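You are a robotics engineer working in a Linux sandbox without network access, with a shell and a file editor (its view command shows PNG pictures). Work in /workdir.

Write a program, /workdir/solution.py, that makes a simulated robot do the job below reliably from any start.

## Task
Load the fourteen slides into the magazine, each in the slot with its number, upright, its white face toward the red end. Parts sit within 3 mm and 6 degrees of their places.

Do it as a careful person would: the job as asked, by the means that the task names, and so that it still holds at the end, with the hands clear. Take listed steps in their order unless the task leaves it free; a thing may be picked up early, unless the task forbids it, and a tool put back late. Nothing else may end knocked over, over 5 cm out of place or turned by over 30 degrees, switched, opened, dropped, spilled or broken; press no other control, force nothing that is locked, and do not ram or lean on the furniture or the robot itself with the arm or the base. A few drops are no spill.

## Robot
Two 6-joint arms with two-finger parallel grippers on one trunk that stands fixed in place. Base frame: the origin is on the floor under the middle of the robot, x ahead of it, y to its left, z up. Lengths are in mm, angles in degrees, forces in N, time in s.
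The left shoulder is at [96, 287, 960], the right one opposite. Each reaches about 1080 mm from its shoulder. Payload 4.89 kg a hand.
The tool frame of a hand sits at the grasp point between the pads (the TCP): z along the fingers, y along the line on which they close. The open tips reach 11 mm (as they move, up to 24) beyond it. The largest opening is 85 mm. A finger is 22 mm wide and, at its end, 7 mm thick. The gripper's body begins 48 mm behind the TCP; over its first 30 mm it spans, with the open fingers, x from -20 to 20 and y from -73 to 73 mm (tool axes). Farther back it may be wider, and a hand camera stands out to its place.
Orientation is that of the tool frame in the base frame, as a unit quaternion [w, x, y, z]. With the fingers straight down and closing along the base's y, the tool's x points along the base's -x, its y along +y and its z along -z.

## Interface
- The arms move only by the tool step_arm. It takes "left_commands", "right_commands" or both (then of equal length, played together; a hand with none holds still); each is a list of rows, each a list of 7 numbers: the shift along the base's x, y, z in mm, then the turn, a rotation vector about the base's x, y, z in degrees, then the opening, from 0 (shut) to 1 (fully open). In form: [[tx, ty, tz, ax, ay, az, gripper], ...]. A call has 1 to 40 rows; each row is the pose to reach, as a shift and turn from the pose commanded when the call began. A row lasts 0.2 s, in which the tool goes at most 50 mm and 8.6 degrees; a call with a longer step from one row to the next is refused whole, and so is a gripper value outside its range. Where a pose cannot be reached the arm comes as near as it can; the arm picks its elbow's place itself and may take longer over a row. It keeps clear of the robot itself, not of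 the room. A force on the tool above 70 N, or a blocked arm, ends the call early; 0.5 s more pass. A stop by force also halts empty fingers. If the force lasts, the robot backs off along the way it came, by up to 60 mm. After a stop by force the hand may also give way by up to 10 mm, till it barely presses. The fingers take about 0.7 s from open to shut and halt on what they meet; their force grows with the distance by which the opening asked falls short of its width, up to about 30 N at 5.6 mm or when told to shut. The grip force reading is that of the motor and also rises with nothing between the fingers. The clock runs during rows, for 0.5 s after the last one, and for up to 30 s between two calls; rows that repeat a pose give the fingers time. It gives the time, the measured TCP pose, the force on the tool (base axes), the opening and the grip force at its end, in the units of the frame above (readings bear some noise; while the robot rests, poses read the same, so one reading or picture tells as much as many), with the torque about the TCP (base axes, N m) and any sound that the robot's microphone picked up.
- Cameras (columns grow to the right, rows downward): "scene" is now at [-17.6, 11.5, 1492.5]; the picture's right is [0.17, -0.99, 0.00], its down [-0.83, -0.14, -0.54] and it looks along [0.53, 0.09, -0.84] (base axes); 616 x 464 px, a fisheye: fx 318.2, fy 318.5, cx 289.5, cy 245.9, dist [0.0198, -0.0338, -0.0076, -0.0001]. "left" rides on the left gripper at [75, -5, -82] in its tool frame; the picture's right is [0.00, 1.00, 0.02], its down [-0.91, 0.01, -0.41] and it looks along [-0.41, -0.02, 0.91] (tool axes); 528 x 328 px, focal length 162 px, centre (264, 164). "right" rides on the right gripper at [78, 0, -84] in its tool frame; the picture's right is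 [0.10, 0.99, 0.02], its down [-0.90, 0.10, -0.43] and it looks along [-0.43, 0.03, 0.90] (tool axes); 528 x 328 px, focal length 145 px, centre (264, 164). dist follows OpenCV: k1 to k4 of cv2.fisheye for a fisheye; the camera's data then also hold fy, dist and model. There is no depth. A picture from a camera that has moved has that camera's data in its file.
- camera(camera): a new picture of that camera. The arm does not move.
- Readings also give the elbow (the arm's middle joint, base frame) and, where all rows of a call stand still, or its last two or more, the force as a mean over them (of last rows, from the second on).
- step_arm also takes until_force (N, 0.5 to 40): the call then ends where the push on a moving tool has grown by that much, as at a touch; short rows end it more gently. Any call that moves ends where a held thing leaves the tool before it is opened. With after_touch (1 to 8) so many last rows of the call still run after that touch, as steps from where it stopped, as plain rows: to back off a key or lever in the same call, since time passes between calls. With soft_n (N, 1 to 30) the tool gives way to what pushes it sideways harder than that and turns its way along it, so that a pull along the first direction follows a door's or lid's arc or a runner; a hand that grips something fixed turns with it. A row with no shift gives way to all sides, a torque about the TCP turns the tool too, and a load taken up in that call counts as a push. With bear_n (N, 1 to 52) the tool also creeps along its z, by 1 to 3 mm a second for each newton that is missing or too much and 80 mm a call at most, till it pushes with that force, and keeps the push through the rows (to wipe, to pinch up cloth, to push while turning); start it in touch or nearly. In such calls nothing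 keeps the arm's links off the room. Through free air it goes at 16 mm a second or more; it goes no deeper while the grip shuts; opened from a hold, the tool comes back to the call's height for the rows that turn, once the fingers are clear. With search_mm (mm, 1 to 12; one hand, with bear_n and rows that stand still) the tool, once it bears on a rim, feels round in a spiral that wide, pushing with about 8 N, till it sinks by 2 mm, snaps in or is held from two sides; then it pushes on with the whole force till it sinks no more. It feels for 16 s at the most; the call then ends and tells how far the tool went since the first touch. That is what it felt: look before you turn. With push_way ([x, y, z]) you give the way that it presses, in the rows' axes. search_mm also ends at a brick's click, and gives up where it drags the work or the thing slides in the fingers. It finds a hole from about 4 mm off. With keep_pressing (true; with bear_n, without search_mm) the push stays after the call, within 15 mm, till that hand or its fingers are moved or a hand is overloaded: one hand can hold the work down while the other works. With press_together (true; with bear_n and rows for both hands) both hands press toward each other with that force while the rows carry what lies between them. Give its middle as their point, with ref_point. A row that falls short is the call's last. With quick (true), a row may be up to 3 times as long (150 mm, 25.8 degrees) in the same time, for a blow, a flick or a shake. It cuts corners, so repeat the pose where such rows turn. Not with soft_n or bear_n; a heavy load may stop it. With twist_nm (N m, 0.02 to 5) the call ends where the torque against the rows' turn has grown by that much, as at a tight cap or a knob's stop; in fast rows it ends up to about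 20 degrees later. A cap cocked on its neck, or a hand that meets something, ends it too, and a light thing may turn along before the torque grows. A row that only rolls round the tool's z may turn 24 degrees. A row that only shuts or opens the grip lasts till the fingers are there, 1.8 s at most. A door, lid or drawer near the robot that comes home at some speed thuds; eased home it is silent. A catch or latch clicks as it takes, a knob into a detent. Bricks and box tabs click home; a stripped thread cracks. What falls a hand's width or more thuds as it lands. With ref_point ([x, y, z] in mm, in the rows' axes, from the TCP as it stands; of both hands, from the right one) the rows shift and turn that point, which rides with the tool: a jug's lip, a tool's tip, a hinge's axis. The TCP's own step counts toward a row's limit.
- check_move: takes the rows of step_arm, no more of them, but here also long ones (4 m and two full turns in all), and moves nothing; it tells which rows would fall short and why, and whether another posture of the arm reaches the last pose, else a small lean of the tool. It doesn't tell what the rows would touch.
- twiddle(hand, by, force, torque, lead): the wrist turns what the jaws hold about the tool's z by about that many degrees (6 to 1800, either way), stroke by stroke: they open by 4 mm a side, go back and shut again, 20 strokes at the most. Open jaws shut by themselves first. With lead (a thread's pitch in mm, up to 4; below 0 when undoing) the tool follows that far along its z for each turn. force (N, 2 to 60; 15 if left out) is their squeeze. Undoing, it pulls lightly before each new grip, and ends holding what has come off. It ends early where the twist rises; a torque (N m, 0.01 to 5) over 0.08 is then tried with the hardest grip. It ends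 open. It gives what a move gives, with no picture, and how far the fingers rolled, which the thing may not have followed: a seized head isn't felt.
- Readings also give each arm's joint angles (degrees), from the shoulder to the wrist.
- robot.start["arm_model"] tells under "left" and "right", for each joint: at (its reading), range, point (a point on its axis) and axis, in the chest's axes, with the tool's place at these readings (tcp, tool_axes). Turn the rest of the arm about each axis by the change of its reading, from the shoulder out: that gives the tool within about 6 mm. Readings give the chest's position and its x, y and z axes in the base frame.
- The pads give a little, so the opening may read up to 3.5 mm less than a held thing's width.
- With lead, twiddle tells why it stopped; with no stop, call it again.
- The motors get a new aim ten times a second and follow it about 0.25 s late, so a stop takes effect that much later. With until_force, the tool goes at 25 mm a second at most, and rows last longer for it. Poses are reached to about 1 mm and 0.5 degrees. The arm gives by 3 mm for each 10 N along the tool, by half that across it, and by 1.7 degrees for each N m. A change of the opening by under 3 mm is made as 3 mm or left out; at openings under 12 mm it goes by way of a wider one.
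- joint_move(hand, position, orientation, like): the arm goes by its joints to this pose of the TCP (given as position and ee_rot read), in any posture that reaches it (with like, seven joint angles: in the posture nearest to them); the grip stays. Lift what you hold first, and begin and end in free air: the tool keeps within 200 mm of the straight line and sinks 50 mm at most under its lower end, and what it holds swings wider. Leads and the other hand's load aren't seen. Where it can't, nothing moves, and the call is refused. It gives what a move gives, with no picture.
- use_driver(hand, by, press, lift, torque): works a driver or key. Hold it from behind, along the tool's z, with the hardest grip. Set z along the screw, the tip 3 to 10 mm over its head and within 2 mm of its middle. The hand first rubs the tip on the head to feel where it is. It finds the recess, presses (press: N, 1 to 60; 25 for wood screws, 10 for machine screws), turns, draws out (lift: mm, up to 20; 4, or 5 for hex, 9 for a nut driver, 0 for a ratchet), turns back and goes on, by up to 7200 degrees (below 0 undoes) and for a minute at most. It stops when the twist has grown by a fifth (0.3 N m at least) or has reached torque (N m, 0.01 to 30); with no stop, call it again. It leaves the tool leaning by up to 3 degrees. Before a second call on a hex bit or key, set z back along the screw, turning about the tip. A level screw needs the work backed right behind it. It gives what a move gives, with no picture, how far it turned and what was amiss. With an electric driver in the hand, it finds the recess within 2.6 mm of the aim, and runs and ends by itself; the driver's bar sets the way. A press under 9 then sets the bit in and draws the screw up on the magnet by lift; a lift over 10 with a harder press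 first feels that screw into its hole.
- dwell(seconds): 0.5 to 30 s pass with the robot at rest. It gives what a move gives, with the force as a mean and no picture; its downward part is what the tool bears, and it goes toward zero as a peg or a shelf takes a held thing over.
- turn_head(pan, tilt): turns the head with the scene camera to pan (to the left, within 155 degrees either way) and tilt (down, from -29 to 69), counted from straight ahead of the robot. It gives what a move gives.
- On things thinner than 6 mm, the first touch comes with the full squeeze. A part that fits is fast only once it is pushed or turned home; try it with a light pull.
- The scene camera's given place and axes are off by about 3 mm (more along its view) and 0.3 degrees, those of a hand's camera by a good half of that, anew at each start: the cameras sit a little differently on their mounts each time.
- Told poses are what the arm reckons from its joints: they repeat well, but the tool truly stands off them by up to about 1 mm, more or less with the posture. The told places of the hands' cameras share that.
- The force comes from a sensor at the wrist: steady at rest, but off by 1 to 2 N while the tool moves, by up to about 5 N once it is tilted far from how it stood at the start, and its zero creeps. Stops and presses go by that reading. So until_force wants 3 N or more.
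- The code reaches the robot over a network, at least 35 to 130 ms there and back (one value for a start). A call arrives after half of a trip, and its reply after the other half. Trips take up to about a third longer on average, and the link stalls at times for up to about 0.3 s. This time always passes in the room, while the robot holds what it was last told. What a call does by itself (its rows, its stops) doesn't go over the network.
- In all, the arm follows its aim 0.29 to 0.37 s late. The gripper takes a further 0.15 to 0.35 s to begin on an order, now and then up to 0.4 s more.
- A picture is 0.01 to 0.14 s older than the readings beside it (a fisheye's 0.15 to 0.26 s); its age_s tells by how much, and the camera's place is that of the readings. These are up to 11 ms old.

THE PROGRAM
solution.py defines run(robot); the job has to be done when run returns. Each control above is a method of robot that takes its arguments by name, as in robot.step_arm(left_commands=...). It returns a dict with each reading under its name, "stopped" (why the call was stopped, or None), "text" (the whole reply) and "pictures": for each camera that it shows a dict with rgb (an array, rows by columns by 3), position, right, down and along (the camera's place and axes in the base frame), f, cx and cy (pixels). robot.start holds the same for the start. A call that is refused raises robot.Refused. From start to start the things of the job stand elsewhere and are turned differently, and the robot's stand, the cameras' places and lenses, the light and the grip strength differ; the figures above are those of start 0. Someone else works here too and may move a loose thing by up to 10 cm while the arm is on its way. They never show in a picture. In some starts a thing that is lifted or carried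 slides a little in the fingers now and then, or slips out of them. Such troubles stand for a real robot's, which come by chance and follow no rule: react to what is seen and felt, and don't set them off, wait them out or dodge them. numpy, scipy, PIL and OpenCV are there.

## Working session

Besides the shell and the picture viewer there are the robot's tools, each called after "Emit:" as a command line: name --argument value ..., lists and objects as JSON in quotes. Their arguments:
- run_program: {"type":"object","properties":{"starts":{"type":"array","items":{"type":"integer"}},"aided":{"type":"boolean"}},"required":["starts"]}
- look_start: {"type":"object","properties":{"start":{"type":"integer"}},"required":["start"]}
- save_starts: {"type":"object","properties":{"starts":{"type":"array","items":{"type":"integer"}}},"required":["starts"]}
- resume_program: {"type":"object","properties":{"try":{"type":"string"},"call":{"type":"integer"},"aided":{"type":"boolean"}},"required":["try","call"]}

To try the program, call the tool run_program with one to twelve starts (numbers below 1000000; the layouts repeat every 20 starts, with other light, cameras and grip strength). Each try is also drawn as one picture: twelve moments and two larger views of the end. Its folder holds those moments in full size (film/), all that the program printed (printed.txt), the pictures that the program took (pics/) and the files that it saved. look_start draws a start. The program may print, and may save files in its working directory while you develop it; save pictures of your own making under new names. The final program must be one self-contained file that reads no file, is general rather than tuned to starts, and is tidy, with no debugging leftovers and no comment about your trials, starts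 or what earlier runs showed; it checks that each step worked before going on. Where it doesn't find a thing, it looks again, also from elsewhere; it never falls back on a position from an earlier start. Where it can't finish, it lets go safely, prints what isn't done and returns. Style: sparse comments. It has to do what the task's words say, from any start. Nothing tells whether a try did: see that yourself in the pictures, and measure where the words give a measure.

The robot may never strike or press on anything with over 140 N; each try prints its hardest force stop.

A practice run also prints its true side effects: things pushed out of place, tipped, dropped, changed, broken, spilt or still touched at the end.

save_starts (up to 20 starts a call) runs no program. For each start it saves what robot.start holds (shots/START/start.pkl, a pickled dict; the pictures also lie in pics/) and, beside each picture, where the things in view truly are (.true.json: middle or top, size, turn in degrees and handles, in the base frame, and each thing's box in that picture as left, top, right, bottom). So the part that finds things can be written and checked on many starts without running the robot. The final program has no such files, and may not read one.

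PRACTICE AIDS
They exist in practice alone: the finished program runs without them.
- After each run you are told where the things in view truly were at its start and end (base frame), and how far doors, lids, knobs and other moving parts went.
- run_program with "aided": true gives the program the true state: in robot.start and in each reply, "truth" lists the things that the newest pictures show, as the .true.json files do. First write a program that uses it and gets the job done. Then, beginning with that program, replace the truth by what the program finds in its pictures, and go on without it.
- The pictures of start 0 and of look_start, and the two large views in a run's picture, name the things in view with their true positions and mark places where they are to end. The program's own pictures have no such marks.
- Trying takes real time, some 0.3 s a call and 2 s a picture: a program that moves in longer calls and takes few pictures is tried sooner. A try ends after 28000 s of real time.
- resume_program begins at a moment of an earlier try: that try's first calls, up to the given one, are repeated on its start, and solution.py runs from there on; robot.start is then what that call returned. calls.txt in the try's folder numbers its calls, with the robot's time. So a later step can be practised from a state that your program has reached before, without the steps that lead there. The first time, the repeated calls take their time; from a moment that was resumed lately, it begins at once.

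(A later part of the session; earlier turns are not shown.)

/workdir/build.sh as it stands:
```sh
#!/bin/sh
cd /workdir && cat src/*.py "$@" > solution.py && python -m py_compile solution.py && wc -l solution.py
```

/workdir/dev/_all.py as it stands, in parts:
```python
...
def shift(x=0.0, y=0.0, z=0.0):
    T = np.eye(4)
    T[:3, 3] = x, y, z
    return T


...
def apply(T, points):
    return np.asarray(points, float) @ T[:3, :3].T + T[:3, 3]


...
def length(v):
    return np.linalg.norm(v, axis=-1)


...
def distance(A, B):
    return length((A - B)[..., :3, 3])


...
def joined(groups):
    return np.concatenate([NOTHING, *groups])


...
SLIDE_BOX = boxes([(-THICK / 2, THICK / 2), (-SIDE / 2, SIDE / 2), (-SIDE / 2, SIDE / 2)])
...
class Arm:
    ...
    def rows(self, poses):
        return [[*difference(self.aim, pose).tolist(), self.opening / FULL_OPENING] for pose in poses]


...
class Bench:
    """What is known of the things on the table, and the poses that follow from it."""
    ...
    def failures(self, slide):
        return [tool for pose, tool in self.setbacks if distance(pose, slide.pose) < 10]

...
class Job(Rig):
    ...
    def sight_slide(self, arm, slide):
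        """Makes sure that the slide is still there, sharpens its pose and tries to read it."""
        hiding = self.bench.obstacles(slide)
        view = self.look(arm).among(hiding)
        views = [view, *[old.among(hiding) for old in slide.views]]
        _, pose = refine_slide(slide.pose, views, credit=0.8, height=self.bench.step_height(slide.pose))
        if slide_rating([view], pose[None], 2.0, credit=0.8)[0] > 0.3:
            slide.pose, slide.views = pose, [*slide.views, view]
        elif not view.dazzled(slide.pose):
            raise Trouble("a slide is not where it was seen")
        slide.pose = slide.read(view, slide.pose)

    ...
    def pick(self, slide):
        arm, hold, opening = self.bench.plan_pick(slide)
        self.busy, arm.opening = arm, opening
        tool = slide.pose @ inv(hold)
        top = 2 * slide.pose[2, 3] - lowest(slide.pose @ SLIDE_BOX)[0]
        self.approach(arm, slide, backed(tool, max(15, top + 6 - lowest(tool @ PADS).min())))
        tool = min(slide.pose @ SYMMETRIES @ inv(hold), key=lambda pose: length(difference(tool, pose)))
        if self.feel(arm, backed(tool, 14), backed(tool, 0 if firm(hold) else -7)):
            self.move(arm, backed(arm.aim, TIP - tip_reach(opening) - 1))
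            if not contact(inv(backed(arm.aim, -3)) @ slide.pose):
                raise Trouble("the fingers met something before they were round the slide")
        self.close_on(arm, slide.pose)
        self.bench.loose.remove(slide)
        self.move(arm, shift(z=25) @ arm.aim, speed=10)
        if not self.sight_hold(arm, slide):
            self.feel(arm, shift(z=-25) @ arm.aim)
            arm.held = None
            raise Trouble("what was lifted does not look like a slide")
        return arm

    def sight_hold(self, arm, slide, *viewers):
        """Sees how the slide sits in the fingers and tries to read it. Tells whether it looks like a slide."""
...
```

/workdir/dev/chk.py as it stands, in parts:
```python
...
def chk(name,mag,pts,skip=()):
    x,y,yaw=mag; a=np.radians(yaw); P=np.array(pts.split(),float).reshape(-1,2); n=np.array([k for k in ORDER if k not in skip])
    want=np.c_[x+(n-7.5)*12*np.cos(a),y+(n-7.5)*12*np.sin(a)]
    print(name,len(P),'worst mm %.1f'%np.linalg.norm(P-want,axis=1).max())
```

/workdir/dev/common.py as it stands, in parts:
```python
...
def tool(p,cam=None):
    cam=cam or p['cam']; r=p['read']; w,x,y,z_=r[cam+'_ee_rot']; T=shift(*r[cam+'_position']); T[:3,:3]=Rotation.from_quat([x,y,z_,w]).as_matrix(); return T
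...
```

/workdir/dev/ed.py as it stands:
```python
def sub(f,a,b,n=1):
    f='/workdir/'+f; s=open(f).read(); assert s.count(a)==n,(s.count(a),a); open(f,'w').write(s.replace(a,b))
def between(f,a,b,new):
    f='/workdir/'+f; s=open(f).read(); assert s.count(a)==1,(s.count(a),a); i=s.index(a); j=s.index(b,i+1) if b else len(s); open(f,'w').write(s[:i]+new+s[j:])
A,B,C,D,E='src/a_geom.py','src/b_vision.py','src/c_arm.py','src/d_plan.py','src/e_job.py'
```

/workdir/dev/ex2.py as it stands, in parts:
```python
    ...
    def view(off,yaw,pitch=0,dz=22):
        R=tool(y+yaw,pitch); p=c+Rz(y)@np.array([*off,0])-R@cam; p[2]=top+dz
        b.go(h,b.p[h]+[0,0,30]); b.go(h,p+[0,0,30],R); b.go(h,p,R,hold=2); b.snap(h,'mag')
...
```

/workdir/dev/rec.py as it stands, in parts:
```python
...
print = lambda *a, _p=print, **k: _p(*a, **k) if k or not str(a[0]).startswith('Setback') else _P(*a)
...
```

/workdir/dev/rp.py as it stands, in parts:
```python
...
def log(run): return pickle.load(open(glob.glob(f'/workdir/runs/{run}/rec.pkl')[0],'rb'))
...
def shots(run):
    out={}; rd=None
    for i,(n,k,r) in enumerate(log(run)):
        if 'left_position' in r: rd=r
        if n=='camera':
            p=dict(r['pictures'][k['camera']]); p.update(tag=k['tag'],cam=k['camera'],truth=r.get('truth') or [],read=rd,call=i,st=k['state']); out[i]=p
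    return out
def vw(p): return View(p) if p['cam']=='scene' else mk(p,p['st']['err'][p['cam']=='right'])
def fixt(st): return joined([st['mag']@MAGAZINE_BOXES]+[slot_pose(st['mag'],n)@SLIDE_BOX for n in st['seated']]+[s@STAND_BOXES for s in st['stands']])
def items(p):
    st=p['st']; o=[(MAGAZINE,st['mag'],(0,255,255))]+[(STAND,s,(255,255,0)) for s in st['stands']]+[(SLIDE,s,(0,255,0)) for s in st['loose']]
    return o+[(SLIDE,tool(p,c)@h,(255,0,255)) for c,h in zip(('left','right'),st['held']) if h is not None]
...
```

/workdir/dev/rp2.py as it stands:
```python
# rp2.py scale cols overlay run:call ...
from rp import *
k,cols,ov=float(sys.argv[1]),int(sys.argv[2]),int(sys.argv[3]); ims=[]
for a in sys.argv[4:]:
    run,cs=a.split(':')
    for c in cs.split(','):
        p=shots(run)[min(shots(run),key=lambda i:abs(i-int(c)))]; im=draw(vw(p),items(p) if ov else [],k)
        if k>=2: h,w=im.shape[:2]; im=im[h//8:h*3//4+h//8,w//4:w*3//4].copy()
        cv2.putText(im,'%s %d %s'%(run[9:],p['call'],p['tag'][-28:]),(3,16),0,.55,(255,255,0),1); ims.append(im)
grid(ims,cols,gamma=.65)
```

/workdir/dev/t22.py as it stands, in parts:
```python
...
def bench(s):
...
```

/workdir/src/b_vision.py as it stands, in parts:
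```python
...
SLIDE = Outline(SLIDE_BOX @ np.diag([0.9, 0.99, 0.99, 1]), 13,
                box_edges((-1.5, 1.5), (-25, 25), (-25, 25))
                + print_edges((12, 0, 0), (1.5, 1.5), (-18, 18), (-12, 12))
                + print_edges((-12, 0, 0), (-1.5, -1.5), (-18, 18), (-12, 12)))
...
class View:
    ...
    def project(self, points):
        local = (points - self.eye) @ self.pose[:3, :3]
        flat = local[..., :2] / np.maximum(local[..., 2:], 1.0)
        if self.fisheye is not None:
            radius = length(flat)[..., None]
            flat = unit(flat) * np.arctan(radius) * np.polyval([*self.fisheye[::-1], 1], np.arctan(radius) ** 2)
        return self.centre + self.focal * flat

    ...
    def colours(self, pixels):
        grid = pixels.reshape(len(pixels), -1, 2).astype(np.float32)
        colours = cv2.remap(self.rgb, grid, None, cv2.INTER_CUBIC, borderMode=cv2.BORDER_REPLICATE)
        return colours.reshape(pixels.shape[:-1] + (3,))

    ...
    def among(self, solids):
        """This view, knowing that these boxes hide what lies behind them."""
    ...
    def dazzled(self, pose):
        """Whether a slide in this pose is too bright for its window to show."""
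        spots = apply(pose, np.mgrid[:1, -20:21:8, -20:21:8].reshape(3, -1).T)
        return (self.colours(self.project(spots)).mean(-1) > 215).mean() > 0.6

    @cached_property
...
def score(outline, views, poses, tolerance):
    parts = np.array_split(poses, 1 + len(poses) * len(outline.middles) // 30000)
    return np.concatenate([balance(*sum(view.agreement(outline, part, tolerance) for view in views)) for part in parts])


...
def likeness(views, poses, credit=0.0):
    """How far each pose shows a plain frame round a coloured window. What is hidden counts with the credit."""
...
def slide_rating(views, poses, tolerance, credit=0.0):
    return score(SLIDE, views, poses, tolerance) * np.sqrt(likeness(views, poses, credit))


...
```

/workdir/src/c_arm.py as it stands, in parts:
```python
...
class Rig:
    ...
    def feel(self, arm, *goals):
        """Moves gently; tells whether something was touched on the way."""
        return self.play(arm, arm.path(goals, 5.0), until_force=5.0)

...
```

```bash
cd /workdir/dev && python rp2.py 2 3 1 034_start201:297,299,301,384,386,388 && cat ../src/d_plan.py
```

```text
# ---------------------------------------------------------------- planning

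def contact(holds):
    """The area of a slide's edge that lies under a pad. A hold is the slide's pose in the tool frame."""
    spots = np.mgrid[-24.5:25, -1:2, 1:2].reshape(3, -1)
    normals = holds[..., :3, 0]
    points = np.stack([unit(np.cross(normals, (0, 1, 0))), normals, holds[..., :3, 3]], axis=-1) @ spots
    return ((abs(points[..., 0, :]) < 11) & (points[..., 2, :] < TIP)).sum(-1)


def firm(holds):
    """Whether a hold still works when it comes out a little off."""
    return np.minimum(*[contact(shift(x, 0, 2.5) @ holds) for x in (-2.5, 2.5)]) >= 12


def edge_holds():
    """All ways to hold a slide by two opposite edges, the plainest first, and a cost for each."""
    options = []
    for (across, depth), lean, along, flip, quarter in product(
            ((0, 1.2), (0, 6), (-8, 1.2), (8, 1.2)), range(0, 360, 15), (-19, -16.2, -8, 0, 8, 16.2, 19),
            (0, 180), (0, 90)):
        hold = shift(across, 0, TIP - depth) @ turn("y", lean) @ shift(z=along) @ turn("ZX", [flip, quarter])
        if contact(hold) >= 14 and lowest(hold @ SLIDE_BOX)[0] > -12:
            cost = (0.2 * abs(across) + 0.4 * abs(along - 16.2 * np.cos(np.radians(lean))) + 0.02 * quarter
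                    + 0.1 * abs((lean + 45) % 90 - 45) + max(0, 28 - contact(hold)))
            options.append((cost, hold))
    return map(np.array, zip(*sorted(options, key=itemgetter(0))))


HOLD_COSTS, HOLDS = edge_holds()


def release_height(holds):
    """How far over its seat a slide is let go, so that the pads stay above its neighbours."""
    pads = (DOWN @ inv(holds))[..., None, :, :] @ PADS
    return np.maximum(SIDE / 2 + 1 - lowest(pads).min(-1), 0)


def backed(tool, height):
    """The pose from which open fingers come down past the gripped edges."""
    closing = tool[:3, 1]
    return shift(*height * unit((0, 0, 1) - closing[2] * closing)) @ tool


def eye_pose(arm, target, azimuth, away, height, tilt):
    """The tool pose that puts the hand's camera so far before and above a point."""
    return (shift(*target) @ turn("z", azimuth) @ shift(-away, 0, height) @ turn("y", -tilt) @ DOWN
            @ shift(*-arm.told_mount[:3, 3]))


def reading_holds(arm, count=8000):
    """Slide poses in the tool frame that show the white face to the hand's camera, the clearest first."""
    random = np.random.default_rng(0)
    places = unit(random.uniform((-0.9, -0.6, 1), (0.9, 0.6, 1), (count, 3))) * random.uniform(90, 150, (count, 1))
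    poses = nudge(np.c_[places, Rotation.from_quat(random.normal(size=(count, 4))).as_rotvec(degrees=True)])
    corners = poses[:, :3] @ np.transpose([(0, y, z, 1) for y in (-25, 25) for z in (-25, 25)])
    in_view = (abs(corners[:, :2]) < corners[:, 2:] * [[1.35], [0.85]]).all((1, 2))
    merits = -(poses[:, :3, 0] * places).sum(1) / length(places) ** 2 * in_view
    return arm.told_mount @ poses[np.argsort(-merits)[:count // 4]]


def partners(hold, others, room):
    """Those of the other holds in which the second hand keeps clear of the first."""
    tools = hold @ inv(others)
    opened = gripper_boxes(WIDE)
    first = joined([opened, finger_boxes(SIDE)])
    second = joined([first, shift(z=-35) @ opened, shift(z=-70) @ opened])
    for k in np.flatnonzero((tools[:, 2, 2] > -0.2) & (tools[:, 2, 2] < 0.65)):
        if gap(first, tools[k] @ opened) > room and gap(first, tools[k] @ second) > room:
            yield others[k]


class Bench:
    """What is known of the things on the table, and the poses that follow from it."""

    def __init__(self, arms):
        self.arms = arms
        self.table = np.mean(TABLE_RANGE)
        self.room = self.middle = self.magazine = None
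        self.stands, self.loose, self.seated = [], [], set()
        self.setbacks, self.round = [], 0

    def loaded(self, without=None):
        return joined(slot_pose(self.magazine, number) @ SLIDE_BOX for number in self.seated - {without})

    def fixtures(self):
        return joined([self.magazine @ MAGAZINE_BOXES, self.loaded(), *[stand @ STAND_BOXES for stand in self.stands]])

    def obstacles(self, without=None):
        return joined([self.fixtures(), *[slide.pose @ SLIDE_BOX for slide in self.loose if slide is not without]])

    def proof_needed(self, pose, others):
        """The rating from which a slide is believed in: higher for an odd pose, endless where it could not rest."""
        box, bearers = pose @ SLIDE_BOX, joined([self.obstacles(), *[other @ SLIDE_BOX for other in others]])
        foot = lowest(box)[0] - self.table
        cores = joined([self.magazine @ MAGAZINE_CORE, self.loaded(), *[stand @ STAND_CORE for stand in self.stands]])
        if min(foot, gap(box, bearers)) > 5 or gap(box, cores) < -2.5:
            return np.inf
        plain = abs(pose[2, :3]).max() > 0.999 and abs(foot - STEPS).min() < 4
        return (0.4 if plain and gap(box, self.magazine @ MAGAZINE_SPACE) > 0 else 0.48) - 0.02 * self.round

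    def step_height(self, pose):
        """The exact height of a slide that stands upright on a step of a stand; None for any other."""
        for stand, step in product(self.stands, STEPS[1:]):
            offset = apply(inv(stand), pose[:3, 3]) - (0, 0, step + SIDE / 2)
            if abs(pose[2, 2]) > 0.995 and (abs(offset) < (85, 115, 5)).all():
                return self.table + step + SIDE / 2
        return None

    def discover(self, views, centre):
        """Adds the slides near a place that are not known yet."""
        def add(poses):
            for pose in poses:
                upright = max(pose @ SYMMETRIES, key=lambda turned: facing(views[0].eye, turned) - turned[2, 2])
                self.loose.append(Slide(upright, views))
                known.append(upright)

        seats = {slot: slot_pose(self.magazine, slot) for slot in NUMBERS}
        known = [slide.pose for slide in self.loose] + [seats[slot] for slot in self.seated]
        masked = [view.among(self.fixtures()).beside(known) for view in views]
        add(find_slides(masked, self.table, centre, 160, self.obstacles(), self.proof_needed))
        if self.missing() > 0 and within(self.magazine, centre, 130):
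            free = [seat for seat in seats.values() if not any(within(pose, seat[:3, 3], 8) for pose in known)]
            add(find_cocked([view.among(self.obstacles()) for view in views], free)[:self.missing()])

    def occupied(self, slot, views):
        """Whether the views show a slide's edges over a slot."""
        hiding = joined([self.magazine @ MAGAZINE_BOXES, self.loaded(slot)])
        poses = np.array([slot_pose(self.magazine, slot) @ shift(x) for x in (-1, 0, 1)])
        return score(SLIDE, [view.among(hiding) for view in views], poses, 1.0).max() > 0.66

    def nearest_arms(self, place):
        """The arms with empty hands."""
        return sorted((arm for arm in self.arms if arm.held is None),
                      key=lambda arm: -arm.side * (place[1] - self.middle[1]))

    def intrusion(self, arm, tool):
        """By how much the arm comes too near the walls or the shelf. It may be as near as over its own shoulder."""
        points = apply(inv(self.room), np.r_[[arm.base + (0, 0, arm.UPPER)], arm.line(tool)])[:, None]
        shoulder, *others = length(points - points.clip(ROOM[:, 0], ROOM[:, 1])).min(1)
        return max(0.0, min(shoulder - 0.5, arm.RADIUS) - min(others))

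    def allows(self, arm, *tools):
        """Whether the arm reaches the poses without unwinding its wrist, and keeps off the room."""
        return (all(arm.reaches(tool, self.table) and not self.intrusion(arm, tool) for tool in tools)
                and np.ptp([arm.posture(tool)[0][3] for tool in tools]) < 90)

    def clearance(self, place):
        return gap(shift(*place) @ POST, self.obstacles())

    def bare_spot(self):
        """A place near the magazine with nothing round it."""
        centre = self.magazine[:3, 3]
        places = centre + np.mgrid[-220:1:20, -200:201:20, :1].reshape(3, -1).T
        places = places[(apply(inv(self.room), places)[:, :2] > 50).all(1)]
        return min(places, key=lambda place: length(place - centre) + 0.4 * abs(place[1])
                   + 3 * max(0, 75 - self.clearance(place)))

    def failures(self, slide):
        return [tool for pose, tool in self.setbacks if distance(pose, slide.pose) < 10]

    def missing(self):
        """How many slides are neither seated nor at a known place where they can be expected to be gripped."""
        return len(NUMBERS) - len(self.seated) - sum(len(self.failures(slide)) < 2 for slide in self.loose)

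    def next_slide(self):
        """What lies on the magazine comes first, then what stands, from the lowest, then what lies, from the top."""
        def rank(slide):
            standing = abs(slide.pose[2, 0]) < 0.1
            return (len(self.failures(slide)), gap(slide.pose @ SLIDE_BOX, self.magazine @ MAGAZINE_SPACE) > 0,
                    not standing, slide.pose[1, 3] < self.middle[1], slide.pose[2, 3] * (1 if standing else -1))

        return min((slide for slide in self.loose if len(self.failures(slide)) < 5), key=rank, default=None)

    def plan_detour(self, arm, start, goal):
        """The poses by which an arm gets past the room and the other arm."""
        beside = joined(other.solids(other.aim) for other in self.arms if other is not arm)
        best = (np.inf, [])
        for degrees, ends in [(0, []), *product((7, -7, 15, -15, 25, -25, 40), ([start], [goal], [start, goal]))]:
            stops = [arm.swung(pose, degrees) for pose in ends]
            harm = sum(self.intrusion(arm, pose) ** 2 + 9 * max(0, 3 - gap(arm.solids(pose), beside)) ** 2
                       for pose in arm.path([start, *stops, goal], 25))
            if harm < best[0]:
                best = (harm, stops)
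            if harm < 10:
                break
        return best[1]

    def plan_calibration(self, arm, swing):
        """Up to five poses that look at the magazine from as many sides as the arm reaches."""
        centre = self.magazine[:3, 3]
        stances = ((-120, 20, 205, 0), (-60, 92, 160, 30), (0, 20, 235, 0), (60, 92, 160, 30), (120, 20, 205, 0),
                   (-50, 130, 170, 50), (50, 130, 170, 50), (0, 70, 200, 45), (-25, 180, 150, 60), (25, 180, 150, 60))
        tools = [eye_pose(arm, centre, bearing(centre - arm.base) + swing + azimuth, *stance)
                 for azimuth, *stance in stances]
        return [tool for tool in tools if self.allows(arm, tool)][:5]

    def plan_survey(self, centre):
        """An arm and its poses for two slanting views of a place and one from above."""
        def first(arm, azimuth, *stances):
            tools = [eye_pose(arm, centre, azimuth, *stance) for stance in stances]
            return [tool for tool in tools if self.allows(arm, tool)][:1]

        swing, away, height = STANCES[self.round]
        ways = [stand[:3, 0] * np.sign(stand[0, 0]) for stand in self.stands if within(stand, centre, 150)]
        ahead = bearing([*ways, centre][0]) + swing
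        slants = [(away, height, bearing((height, away)) + tilt) for tilt in (-14, -24, 8)]
        for arm in self.nearest_arms(centre):
            slanting = [tool for aside in (-25, 25, 0, -55, 55, -90, 90) for tool in first(arm, ahead + aside, *slants)]
            steep = first(arm, bearing(centre - arm.base),
                          (30, 250, 0), (50, 250, 20), (100, 250, 35), (200, 250, 45), (-70, 250, 0))
            if len(slanting) >= 2 and steep:
                return arm, slanting[:2] + steep
        return None

    def plan_peek(self, pose, arms, tries):
        """An arm and its pose for a close look at the band of a standing slide; each try takes another angle."""
        obstacles, gripper = self.obstacles(), gripper_boxes(WIDE)
        for arm, tilt, swing in product(arms, (0, 20, 35, -20), np.roll((0, -18, 18, -36, 36), -2 * tries)):
            tool = eye_pose(arm, apply(pose, BAND), bearing(-pose[:3, 0]) + swing, 76, 116, tilt)
            eye = apply(tool, arm.told_mount[:3, 3])
            if (self.allows(arm, tool, shift(z=40) @ tool) and gap(tool @ gripper, obstacles) > 3
                    and first_hit(eye, apply(pose, BAND_SPOTS) - eye, obstacles).min() > 0.93):
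                return arm, tool
        return None

    def fits(self, arm, hold, slot, margin=True):
        """Whether the arm can put a slide that it holds so into a slot; a hold not yet taken needs a margin."""
        highest, lift, room = (14, 120, 6) if margin else (16.5, 55, 2.75)
        tool = shift(z=release_height(hold)) @ slot_pose(self.magazine, slot) @ inv(hold)
        return (release_height(hold) < highest and self.allows(arm, tool, shift(z=lift) @ tool)
                and gap(tool @ gripper_boxes(WIDE)[4:], self.fixtures()) > room)

    def plan_stopover(self, arm, hold, margin=True):
        """A free slot in which a slide that is held so can wait for a better grip, and the way round."""
        def neighbours(slot):
            return len(self.seated & {slot - 1, slot + 1})

        for slot, face in product(sorted(set(NUMBERS) - self.seated, key=neighbours), SYMMETRIES[:2]):
            if neighbours(slot) < 2 and self.fits(arm, hold @ face, slot, margin):
                return slot, face
        return None

    def plan_pick(self, slide):
        """The arm, hold and opening with which a slide is best taken."""
        number = slide.number(self.seated) or np.mean(NUMBERS)
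        obstacles, failures = self.obstacles(slide), self.failures(slide)
        tools = slide.pose @ inv(HOLDS)
        leans = np.degrees(np.arccos(np.clip(-tools[:, 2, 2], -1, 1)))
        costs = HOLD_COSTS + 0.2 * leans + 3 * (HOLDS[:, 0, 0] < -0.5)
        for failure in failures:
            costs += 25 * (abs(tools[:, :3, 1] @ failure[:3, 1]) > 0.9) / (1 + distance(tools, failure) / 10)
        possible = (leans < 50) & (lowest(tools[:, None] @ PADS).min(1) > self.table - 3)
        plainest = shift(z=TIP + 15) @ SYMMETRIES[:2]
        finishers = {arm for arm in self.arms for hold in plainest if self.fits(arm, hold, number)}
        best = (np.inf, None)
        for k in filter(possible.__getitem__, np.argsort(costs)):
            for extra, arm in zip((0, 12), self.nearest_arms(slide.pose[:3, 3])):
                cost = costs[k] + extra
                if cost >= best[0] or not self.allows(arm, tools[k], backed(tools[k], 60), shift(z=100) @ tools[k]):
                    continue
                if not self.fits(arm, HOLDS[k], number):
                    cost += 30
                    if cost < best[0] and not self.plan_stopover(arm, HOLDS[k]):
                        cost += 15 if finishers - {arm} else 35
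                for opening in (WIDE, NARROW):
                    if cost < best[0]:
                        swept = joined(backed(tools[k], height) @ gripper_boxes(width)
                                       for height, width in ((4, SIDE - 4), (4, opening), (40, opening)))
                        room = gap(swept, obstacles)
                        total = cost + WIDE - opening + 8 * max(0, 2.5 - room) + 30 * max(0, -room)
                        if room > -3 and total < best[0]:
                            best = (total, (arm, HOLDS[k], opening))
        if best[1] is None:
            raise Trouble("a slide cannot be gripped where it lies")
        return best[1]

    def plan_meeting(self, spot, holds):
        """A pose of the slide in the air at which each arm can take up its hold."""
        left, right = (holds[arm][2, :3] for arm in self.arms)
        down, across = unit(left + right), unit(right - left)
        frame = np.eye(4)
        frame[:3, :3] = np.cross(across, -down), across, -down
        for height, pitch, yaw, roll in product((85, 135, 190), (10, 35), (0, -20, 20, -40, 40), (0, -10, 10)):
            pose = shift(*spot) @ shift(z=height) @ turn("ZYX", [yaw, -pitch, roll]) @ frame
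            tools = {arm: pose @ inv(hold) for arm, hold in holds.items()}
            if all(self.allows(arm, tool, tool @ shift(z=-STANDOFF)) for arm, tool in tools.items()):
                first, second = (arm.solids(tool) for arm, tool in tools.items())
                both = joined([first, second])
                if (min(gap(first[-4:], second), gap(first, second[-4:])) > 5 and gap(both, self.obstacles()) > 15
                        and lowest(both).min() > self.table + 25):
                    return pose
        return None

    def plan_show(self, holder, viewer, hold):
        """The slide's pose and the second hand's hold for a look at the face toward the hold's x."""
        spot = self.bare_spot()
        bands = np.r_[BAND_SPOTS, BAND_SPOTS * (1, 1, -1)] * (1.1, 1.1, 1)
        for other in partners(hold, reading_holds(viewer), 15):
            eye = apply(inv(other), viewer.told_mount[:3, 3])
            fingers = inv(other) @ finger_boxes(WIDE)
            hiding = joined([inv(hold) @ gripper_boxes(SIDE), fingers])
            if first_hit(eye, bands - eye, hiding).min() > 1 and gap(SLIDE_BOX, fingers) > 12:
                pose = self.plan_meeting(spot, {holder: hold, viewer: other})
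                if pose is not None:
                    return pose, other
        raise Trouble("the slide cannot be shown to the other hand")

    def plan_handover(self, giver, taker, number):
        """The slide's pose and the taker's hold: one that fits the slot, or one from which it can be handed back so."""
        spot = self.bare_spot()
        holds = HOLDS[firm(HOLDS)]
        fitting = {arm: joined(hold[None] for hold in holds if self.fits(arm, hold, number)) for arm in self.arms}

        def meetings(first, hold, second, others):
            for other in partners(hold, others, 2.5):
                pose = self.plan_meeting(spot, {first: hold, second: other})
                if pose is not None:
                    yield pose, other

        for pose, other in meetings(giver, giver.held, taker, fitting[taker]):
            return pose, other
        for pose, other in meetings(giver, giver.held, taker, holds):
            if next(meetings(taker, other, giver, fitting[giver]), None):
                return pose, other
        raise Trouble("no handover brings the slide upright")
```

View /workdir/m1.png

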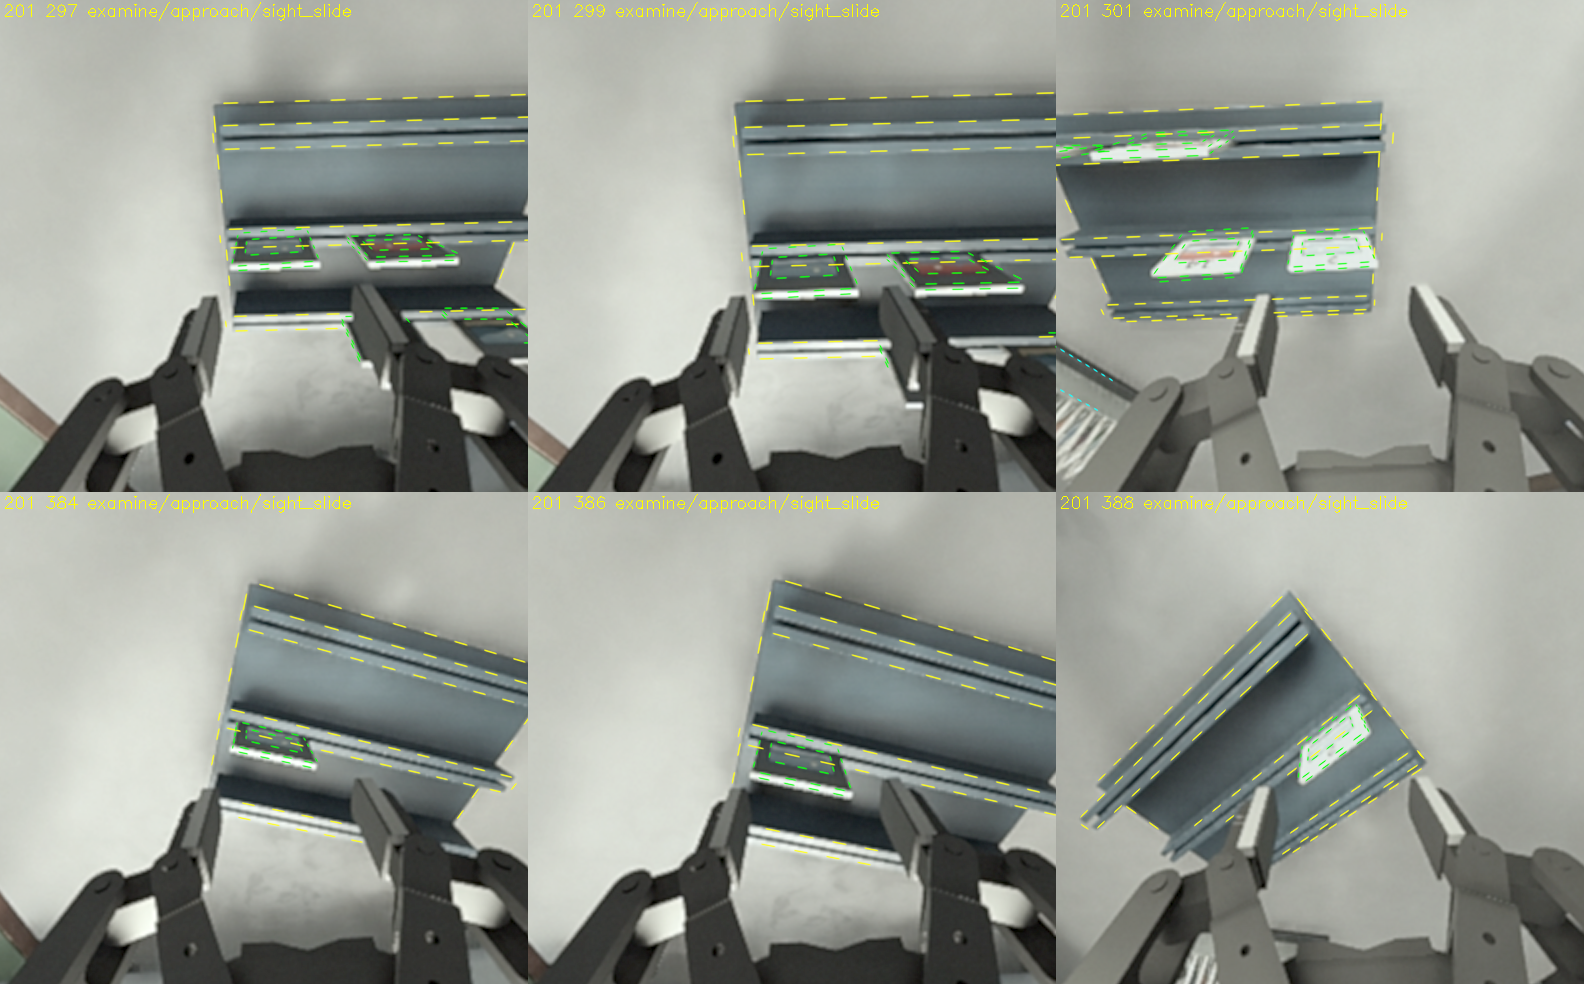

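```bash
cd /workdir/dev && cat > t69.py <<'E'
from rp import *
np.set_printoptions(precision=2,suppress=True,linewidth=160)
# outline score / likeness at the true-ish pose and at wrong poses, for every sight_slide picture
import gc
for run in sys.argv[1:]:
    L=log(run); S=shots(run); rows=[]; neg=[]
    for i,p in S.items():
        if not p['tag'].endswith('sight_slide') or not p['st']['loose']: continue
        v0=vw(p); T=tool(p,p['cam'])
        ch=[k for k,(a,c) in enumerate(zip(p['st']['loose'],L[i+1][1]['state']['loose'])) if not np.allclose(a,c)]
        if ch: k=ch[0]; pose=L[i+1][1]['state']['loose'][k]
        else:
            k=int(np.argmin([length(a[:2,3]-T[:2,3]) for a in p['st']['loose']])); pose=p['st']['loose'][k]
        hid=joined([fixt(p['st'])]+[a@SLIDE_BOX for j,a in enumerate(p['st']['loose']) if j!=k]); v=v0.among(hid)
        spots = apply(pose, np.mgrid[:1, -20:21:8, -20:21:8].reshape(3, -1).T); c=v.colours(v.project(spots)).mean(-1)
        rows.append((i,slide_rating([v],pose[None],2.,.8)[0],score(SLIDE,[v],pose[None],2.)[0],score(SLIDE,[v],pose[None],1.)[0],likeness([v],pose[None],.8)[0],*np.percentile(c,(10,40,90))))
    r=np.array(rows); print(run,len(r)); print(r[np.argsort(r[:,1])][:max(2,(r[:,1]<.4).sum())],flush=True)
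E
ls ../runs/*/rec.pkl | wc -l; ls -d ../runs/03[0-4]*/rec.pkl | cut -d/ -f3 | tr '\n' ' '; python t69.py 034_start201 034_start206
```

```text
38
030_start17 030_start37 030_start57 031_start18 031_start30 031_start36 031_start37 031_start57 031_start77 034_start201 034_start206 034_start201 79
[[615.     0.19   0.75   0.54   0.06 207.99 226.15 242.08]
 [462.     0.19   0.82   0.6    0.05 219.57 228.31 245.85]
 [388.     0.21   0.76   0.6    0.07 189.03 202.76 218.46]
 [535.     0.21   0.77   0.61   0.08 168.17 205.89 218.09]
 [617.     0.24   0.72   0.55   0.11 167.43 217.59 231.49]
 [464.     0.24   0.78   0.6    0.09 190.88 203.55 221.05]
 [619.     0.25   0.8    0.69   0.1  166.59 201.29 216.61]
 [301.     0.28   0.81   0.65   0.12 168.13 203.62 220.82]]
034_start206 63
[[242.     0.19   0.55   0.27   0.12 156.95 236.51 242.39]
 [244.     0.2    0.56   0.29   0.12 144.52 224.88 231.13]
 [240.     0.2    0.59   0.33   0.12 180.27 228.57 235.02]]
```

```bash
cd /workdir/dev && cat > t70.py <<'E'
from rp import *
np.set_printoptions(precision=2,suppress=True,linewidth=160)
for run in sys.argv[1:]:
    L=log(run); S=shots(run); pos=[]; neg=[]; ever=[]
    for i,p in S.items():
        if not p['tag'].endswith('sight_slide') or not p['st']['loose']: continue
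        for a in p['st']['loose']:
            if all(distance(a,e)>10 for e in ever): ever.append(a)
        if i%2==0 and len(S)>900: continue
        v0=vw(p); T=tool(p,p['cam']); b=Bench([]); st=p['st']; b.magazine,b.stands,b.table=st['mag'],st['stands'],st['table']
        ch=[k for k,(a,c) in enumerate(zip(p['st']['loose'],L[i+1][1]['state']['loose'])) if not np.allclose(a,c)]
        if ch: k=ch[0]; pose=L[i+1][1]['state']['loose'][k]
        else:
            k=int(np.argmin([length(a[:2,3]-T[:2,3]) for a in p['st']['loose']])); pose=p['st']['loose'][k]
        def cues(v,pose):
            spots = apply(pose, np.mgrid[:1, -20:21:8, -20:21:8].reshape(3, -1).T); c=v.colours(v.project(spots)).mean(-1)
            g=v.rgb.mean(-1); q=np.percentile(c,40)
            return (i,slide_rating([v],pose[None],2.,.8)[0],score(SLIDE,[v],pose[None],2.)[0],score(SLIDE,[v],pose[None],1.)[0],likeness([v],pose[None],.8)[0],q,(g<q).mean())
        hid=joined([fixt(p['st'])]+[a@SLIDE_BOX for j,a in enumerate(p['st']['loose']) if j!=k]); v=v0.among(hid)
        pos.append(cues(v,pose))
        v=v.among(pose@SLIDE_BOX)
        for e in ever:
            if all(distance(a,e)>10 for a in p['st']['loose']) and length(e[:2,3]-pose[:2,3])<100: neg.append(cues(v,e))
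    r=np.array(pos); n=np.array(neg); print(run,len(r),len(n),'pos outline min %.2f'%r[:,2].min(),'neg max',n.max(0)[1:],'neg outline p90 %.2f'%np.percentile(n[:,2],90))
    if (r[:,1]<.35).any(): print(r[r[:,1]<.35])
    sys.stdout.flush()
E
(python t70.py 034_start201 030_start17 030_start37 031_start18 031_start30 > /tmp/a.txt &  python t70.py 034_start206 031_start36 031_start57 031_start77 > /tmp/b.txt; wait); cat /tmp/a.txt /tmp/b.txt; ls -d ../runs/02*/rec.pkl | cut -d/ -f3 | tr '\n' ' '
```

```text
034_start201 79 86 pos outline min 0.72 neg max [  0.62   0.87   0.67   0.52 132.74   0.69] neg outline p90 0.68
[[301.     0.28   0.81   0.65   0.12 203.62   0.99]
 [388.     0.21   0.76   0.6    0.07 202.76   1.  ]
 [462.     0.19   0.82   0.6    0.05 228.31   0.99]
 [464.     0.24   0.78   0.6    0.09 203.55   0.99]
 [535.     0.21   0.77   0.61   0.08 205.89   1.  ]
 [615.     0.19   0.75   0.54   0.06 226.15   1.  ]
 [617.     0.24   0.72   0.55   0.11 217.59   1.  ]
 [619.     0.25   0.8    0.69   0.1  201.29   0.99]]
030_start17 85 113 pos outline min 0.52 neg max [  0.6    0.84   0.71   0.51 131.99   0.63] neg outline p90 0.54
[[305.     0.35   0.59   0.45   0.36 198.79   0.98]
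 [307.     0.34   0.52   0.38   0.43 212.65   0.98]]
030_start37 73 97 pos outline min 0.78 neg max [  0.53   0.74   0.61   0.57 138.73   0.97] neg outline p90 0.61
031_start18 62 72 pos outline min 0.75 neg max [  0.62   0.86   0.65   0.51 162.02   0.82] neg outline p90 0.74
031_start30 73 79 pos outline min 0.71 neg max [  0.56   0.78   0.6    0.51 172.33   0.8 ] neg outline p90 0.67
034_start206 63 73 pos outline min 0.55 neg max [  0.54   0.75   0.59   0.51 135.66   0.66] neg outline p90 0.60
[[240.     0.2    0.59   0.33   0.12 228.57   0.76]
 [242.     0.19   0.55   0.27   0.12 236.51   0.76]
 [244.     0.2    0.56   0.29   0.12 224.88   0.75]]
031_start36 74 83 pos outline min 0.75 neg max [  0.57   0.8    0.64   0.51 184.24   0.95] neg outline p90 0.67
031_start57 81 121 pos outline min 0.57 neg max [  0.51   0.71   0.52   0.74 157.66   0.79] neg outline p90 0.55
[[391.     0.31   0.59   0.26   0.29 251.02   0.99]
 [393.     0.24   0.57   0.36   0.18 252.98   0.98]]
031_start77 73 102 pos outline min 0.53 neg max [  0.58   0.82   0.67   0.56 167.66   0.86] neg outline p90 0.62
[[267.     0.19   0.66   0.46   0.09 254.47   0.99]
 [272.     0.22   0.57   0.38   0.15 238.1    0.98]
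 [274.     0.17   0.53   0.34   0.1  253.41   0.98]]
020_start28 020_start45 020_start46 020_start49 021_start43 021_start45 021_start64 021_start67 022_start61 022_start62 022_start64 022_start66 022_start80 023_start100 023_start101 023_start102 023_start103 023_start104 023_start106 023_start107 023_start109 024_start105 024_start108 
```

```bash
cd /workdir/dev && python - <<'E'
from ed import *
sub(B,'''        return (self.colours(self.project(spots)).mean(-1) > 215).mean() > 0.6
''','''        glare = min(215, np.percentile(self.rgb.mean(-1), 95))
        return (self.colours(self.project(spots)).mean(-1) > glare).mean() > 0.6
''')
sub(E,'''        """Makes sure that the slide is still there, sharpens its pose and tries to read it."""
''','''        """Sharpens a slide's pose and tries to read it. It has to show, unless surveys keep finding it there."""
''')
sub(E,'''        elif not view.dazzled(slide.pose):
''','''        elif not view.dazzled(slide.pose) and len(self.bench.failures(slide)) < 2:
''')
sub(E,'''        if not self.sight_hold(arm, slide):
            self.feel(arm, shift(z=-25) @ arm.aim)
''','''        if not (self.sight_hold(arm, slide) or slide.evidence.any() and self.bench.failures(slide)):
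            self.feel(arm, shift(z=-25) @ arm.aim)
''')
E
cd .. && ./build.sh dev/rec.py && cat src/c_arm.py
```

```text
1691 solution.py
# ---------------------------------------------------------------- arms

class Arm:
    UPPER, FORE, OFFSET, WRIST, HAND, RADIUS = 425.0, 392.0, 134.0, 100.0, 242.0, 45.0

    def __init__(self, name, start):
        self.name = name
        self.side = 1 if name == "left" else -1
        self.base = np.add(start["arm_model"][name]["point"][0], start["chest position"])
        self.home = shift(*self.base + (475, -self.side * 198, 350)) @ DOWN
        self.mount_error = np.eye(4)
        self.held = None
        self.read(start)
        self.aim = self.pose
        self.opening = min(self.width, FULL_OPENING)
        self.told_mount = inv(self.pose) @ View(start["pictures"][name]).pose

    def read(self, reply):
        w, x, y, z = reply[self.name + "_ee_rot"]
        self.pose = shift(*reply[self.name + "_position"])
        self.pose[:3, :3] = Rotation.from_quat([x, y, z, w]).as_matrix()
        self.width = reply[self.name + "_width"]

    def posture(self, tool):
        """Heading and the wrist's pitch, roll and spin; the elbow's bend; the forearm's end."""
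        wrist = apply(tool, [0, 0, -self.HAND])
        way = wrist - self.base
        heading = bearing(way) + self.side * np.degrees(np.arcsin(min(1, self.OFFSET / length(way[:2]))))
        local = turn("z", -heading) @ tool @ DOWN
        pitch, roll, spin = Rotation.from_matrix(local[:3, :3]).as_euler("YXZ", degrees=True)
        end = wrist + apply(turn("ZY", [heading, pitch]), [-self.WRIST, self.side * self.OFFSET, 0])
        cosine = (length(end - self.base) ** 2 - self.UPPER ** 2 - self.FORE ** 2) / (2 * self.UPPER * self.FORE)
        return np.array([heading, pitch, roll, spin]), np.degrees(np.arccos(np.clip(cosine, -1, 1))), end

    def reaches(self, tool, table):
        (_, pitch, roll, spin), elbow, end = self.posture(tool)
        return (16 < elbow < 143 and -95 < pitch < 55 and abs(roll) < 54 and abs(spin) < 172
                and min(end[2], apply(tool, [0, 0, -self.HAND])[2]) > table + 150)

    def line(self, tool):
        """Points along the forearm, and at the wrist, the camera and the TCP."""
        (heading, *_), bend, end = self.posture(tool)
        rise = bearing(apply(shift(self.UPPER) @ turn("z", bend), [self.FORE, 0, 0]))
        elbow = self.base + apply(turn("ZYZ", [heading, -rise, -heading]), self.UPPER * unit(end - self.base))
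        return np.r_[np.linspace(elbow, end, 25), apply(tool, [(0, 0, -self.HAND), (60, 0, -95), (0, 0, 0)])]

    def swung(self, tool, degrees):
        """The pose after the whole arm has turned inward."""
        return shift(*self.base) @ turn("z", -self.side * degrees) @ shift(*-self.base) @ tool

    def solids(self, tool):
        """Boxes round the gripper and the wrist's links."""
        (heading, pitch, _, _), _, end = self.posture(tool)
        inward = -self.side * self.OFFSET
        links = boxes([(-45, 45), (self.side * 55, inward), (-45, 45)],
                      [(-58, self.WRIST), (inward - 45, inward + 45), (-45, 45)])
        return joined([tool @ gripper_boxes(self.width if self.held is not None else self.opening),
                       shift(*end) @ turn("ZY", [heading, pitch]) @ links])

    def glide(self, start, goal, speed):
        """Row poses along a straight line, turning the way that the wrist's range allows."""
        first, last = self.posture(start)[0], self.posture(goal)[0]
        count = max(1, int(np.ceil(length(goal[:3, 3] - start[:3, 3]) / speed)))
        while True:
            poses = []
            for t in np.linspace(0, 1, count + 1):
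                heading, *wrist = first + t * (last - first)
                place = start[:3, 3] + t * (goal[:3, 3] - start[:3, 3])
                poses.append(shift(*place) @ turn("z", heading) @ turn("YXZ", wrist) @ DOWN)
            widest = max(length(difference(a, b)[3:]) for a, b in zip(poses, poses[1:]))
            if widest <= 8.2:
                return poses[1:]
            count = int(np.ceil(count * widest / 8.1))

    def path(self, goals, speed):
        poses = [self.aim]
        for goal in goals:
            poses += self.glide(poses[-1], goal, speed)
        return poses[1:]

    def rows(self, poses):
        return [[*difference(self.aim, pose).tolist(), self.opening / FULL_OPENING] for pose in poses]


class Rig:
    """Moves the arms, takes pictures and checks each move's outcome."""

    def __init__(self, robot):
        self.robot = robot
        self.arms = [Arm(name, robot.start) for name in ("left", "right")]
        self.busy = self.arms[0]

    def other(self, arm):
        return self.arms[arm is self.arms[0]]

    def play(self, arm, poses, **options):
        """Runs an arm's row poses. Tells whether a touch ended them."""
        beside = self.other(arm).solids(self.other(arm).aim)
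        gaps = [gap(arm.solids(pose), beside) for pose in (arm.aim, *poses)]
        if min(gaps) < min(-1.0, gaps[0] - 0.5):
            raise Trouble("the arms would meet")
        for first in range(0, len(poses), 40):
            part = poses[first:first + 40]
            try:
                reply = self.robot.step_arm(**{arm.name + "_commands": arm.rows(part)}, **options)
            except self.robot.Refused as refusal:
                raise Trouble(f"a move was refused: {refusal}")
            for hand in self.arms:
                hand.read(reply)
            stopped, error = reply["stopped"] or "", difference(part[-1], arm.pose)
            arm.aim = arm.pose if stopped or length(error) > 8 else advance(part[-1], error / 2)
            for hand in self.arms:
                if hand.held is not None and (hand.width < SIDE - 4.5 or hand is arm and "left the tool" in stopped):
                    hand.held, self.busy = None, hand
                    raise Trouble(f"the slide slipped out of the {hand.name} hand")
            if "as was asked" in stopped:
                return True
            if stopped or length(error) > 8:
                raise Trouble(stopped or "the arm fell short of its goal")
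        return False

    def move(self, arm, *goals, speed=45.0):
        self.play(arm, arm.path([*goals, goals[-1]], speed))

    def feel(self, arm, *goals):
        """Moves gently; tells whether something was touched on the way."""
        return self.play(arm, arm.path(goals, 5.0), until_force=5.0)

    def ease(self, arm, *goals):
        if self.feel(arm, *goals):
            raise Trouble(f"something is in the way of the {arm.name} hand")

    def grip(self, arm, opening):
        arm.opening = opening
        self.move(arm, arm.aim)

    def look(self, arm):
        picture = self.robot.camera(camera=arm.name)["pictures"][arm.name]
        return View(picture, arm.mount_error).among(arm.pose @ finger_boxes(arm.width))
```

Emit:
run_program --starts '[201,203]'

```text
start 201: the program ran to its end; ended at 865 s after 505 calls; force stops 0; side effects: none; picture: runs/035_start201/film.png
truly, at the start (base frame, mm): slide magazine middle [639.0, 47.0, 754.0], turned -166.0 degrees; mounted slide middle [650.0, 258.0, 772.0], turned 91.0 degrees; mounted slide middle [685.0, -275.0, 784.0], turned 67.0 degrees; mounted slide middle [717.0, -204.0, 784.0], turned 67.0 degrees; mounted slide middle [712.0, 415.0, 784.0], turned -89.0 degrees; mounted slide middle [777.0, 416.0, 796.0], turned -89.0 degrees; mounted slide middle [714.0, 337.0, 784.0], turned 91.0 degrees; mounted slide middle [696.0, -117.0, 771.0], turned -110.0 degrees; mounted slide middle [807.0, -159.0, 796.0], turned 66.0 degrees; mounted slide middle [748.0, -132.0, 784.0], turned 66.0 degrees; mounted slide middle [776.0, -230.0, 796.0], turned 66.0 degrees; mounted slide middle [634.0, 318.0, 771.0], turned 93.0 degrees; mounted slide middle [780.0, 260.0, 796.0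], turned 90.0 degrees; mounted slide middle [715.0, 259.0, 784.0], turned -90.0 degrees; mounted slide middle [647.0, -165.0, 771.0], turned 58.0 degrees; sorting stand middle [714.0, 337.0, 759.0], turned -89.0 degrees
truly, at the end (base frame, mm): slide magazine middle [639.0, 47.0, 754.0], turned -166.0 degrees; mounted slide middle [622.0, 42.0, 774.0], turned 104.0 degrees; mounted slide middle [703.0, 63.0, 774.0], turned 104.0 degrees; mounted slide middle [564.0, 28.0, 774.0], turned 104.0 degrees; mounted slide middle [657.0, 51.0, 774.0], turned 104.0 degrees; mounted slide middle [599.0, 36.0, 774.0], turned 104.0 degrees; mounted slide middle [680.0, 56.0, 774.0], turned 104.0 degrees; mounted slide middle [575.0, 31.0, 774.0], turned 104.0 degrees; mounted slide middle [645.0, 48.0, 774.0], turned 104.0 degrees; mounted slide middle [586.0, 34.0, 774.0], turned 104.0 degrees; mounted slide middle [669.0, 54.0, 774.0], turned 104.0 degrees; mounted slide middle [692.0, 59.0, 774.0], turned 104.0 degrees; mounted slide middle [610.0, 40.0, 774.0], turned 104.0 degrees; mounted slide middle [633.0, 45.0, 774.0], turned 104.0 degrees
All slides are in their slots.
setbacks 0 round 0 MB 448

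start 203: the program ran to its end; ended at 755 s after 461 calls; force stops 0; side effects: none; picture: runs/035_start203/film.png
truly, at the start (base frame, mm): slide magazine middle [742.0, 70.0, 765.0], turned 8.0 degrees; mounted slide middle [763.0, -173.0, 782.0], turned 85.0 degrees; mounted slide middle [820.0, 263.0, 795.0], turned 100.0 degrees; mounted slide middle [777.0, -93.0, 782.0], turned 80.0 degrees; mounted slide middle [838.0, -190.0, 795.0], turned -101.0 degrees; mounted slide middle [730.0, 332.0, 782.0], turned -83.0 degrees; mounted slide middle [756.0, 251.0, 783.0], turned -80.0 degrees; mounted slide middle [916.0, -125.0, 807.0], turned 79.0 degrees; mounted slide middle [857.0, 428.0, 807.0], turned 100.0 degrees; mounted slide middle [824.0, -267.0, 795.0], turned 80.0 degrees; mounted slide middle [884.0, 274.0, 807.0], turned 100.0 degrees; mounted slide middle [806.0, 340.0, 795.0], turned -80.0 degrees; mounted slide middle [902.0, -202.0, 807.0], turned -100.0 degrees; mounted slide middle [853.0, -113.0, 795.0], turned 80.0 degrees; mounted slide middle [793.0, 416.0, 795.0], turned -80.0 degrees
truly, at the end (base frame, mm): slide magazine middle [742.0, 70.0, 765.0], turned 8.0 degrees; mounted slide middle [760.0, 73.0, 784.0], turned -82.0 degrees; mounted slide middle [677.0, 61.0, 784.0], turned -82.0 degrees; mounted slide middle [820.0, 80.0, 784.0], turned -82.0 degrees; mounted slide middle [725.0, 68.0, 784.0], turned -82.0 degrees; mounted slide middle [784.0, 76.0, 784.0], turned -82.0 degrees; mounted slide middle [701.0, 64.0, 784.0], turned -82.0 degrees; mounted slide middle [808.0, 80.0, 784.0], turned -82.0 degrees; mounted slide middle [737.0, 69.0, 784.0], turned -82.0 degrees; mounted slide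 middle [796.0, 78.0, 784.0], turned -82.0 degrees; mounted slide middle [665.0, 60.0, 784.0], turned -82.0 degrees; mounted slide middle [713.0, 66.0, 784.0], turned -82.0 degrees; mounted slide middle [689.0, 63.0, 784.0], turned -82.0 degrees; mounted slide middle [772.0, 74.0, 784.0], turned -82.0 degrees; mounted slide middle [748.0, 71.0, 784.0], turned -82.0 degrees
All slides are in their slots.
setbacks 0 round 0 MB 471
```

```bash
cd /workdir/dev && cat chk.py && python - <<'E'
from chk import *
chk('201',(639,47,-166),'622 42 703 63 564 28 657 51 599 36 680 56 575 31 645 48 586 34 669 54 692 59 610 40 633 45',[1])
chk('203',(742,70,8),'760 73 677 61 820 80 725 68 784 76 701 64 808 80 737 69 796 78 665 60 713 66 689 63 772 74 748 71',[])
E
cd .. && ./build.sh && cp solution.py old/final3.py && python -m pyflakes solution.py 2>&1 | head; awk 'length>120' solution.py | wc -l; grep -n "open(\|pickle\|truth\|imwrite" solution.py
```

```text
import numpy as np
ORDER=[9,2,14,6,11,4,13,7,12,1,5,3,10,8]
def chk(name,mag,pts,skip=()):
    x,y,yaw=mag; a=np.radians(yaw); P=np.array(pts.split(),float).reshape(-1,2); n=np.array([k for k in ORDER if k not in skip])
    want=np.c_[x+(n-7.5)*12*np.cos(a),y+(n-7.5)*12*np.sin(a)]
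    print(name,len(P),'worst mm %.1f'%np.linalg.norm(P-want,axis=1).max())
201 13 worst mm 1.2
203 14 worst mm 1.1
1623 solution.py
python3.13: No module named pyflakes
0
```

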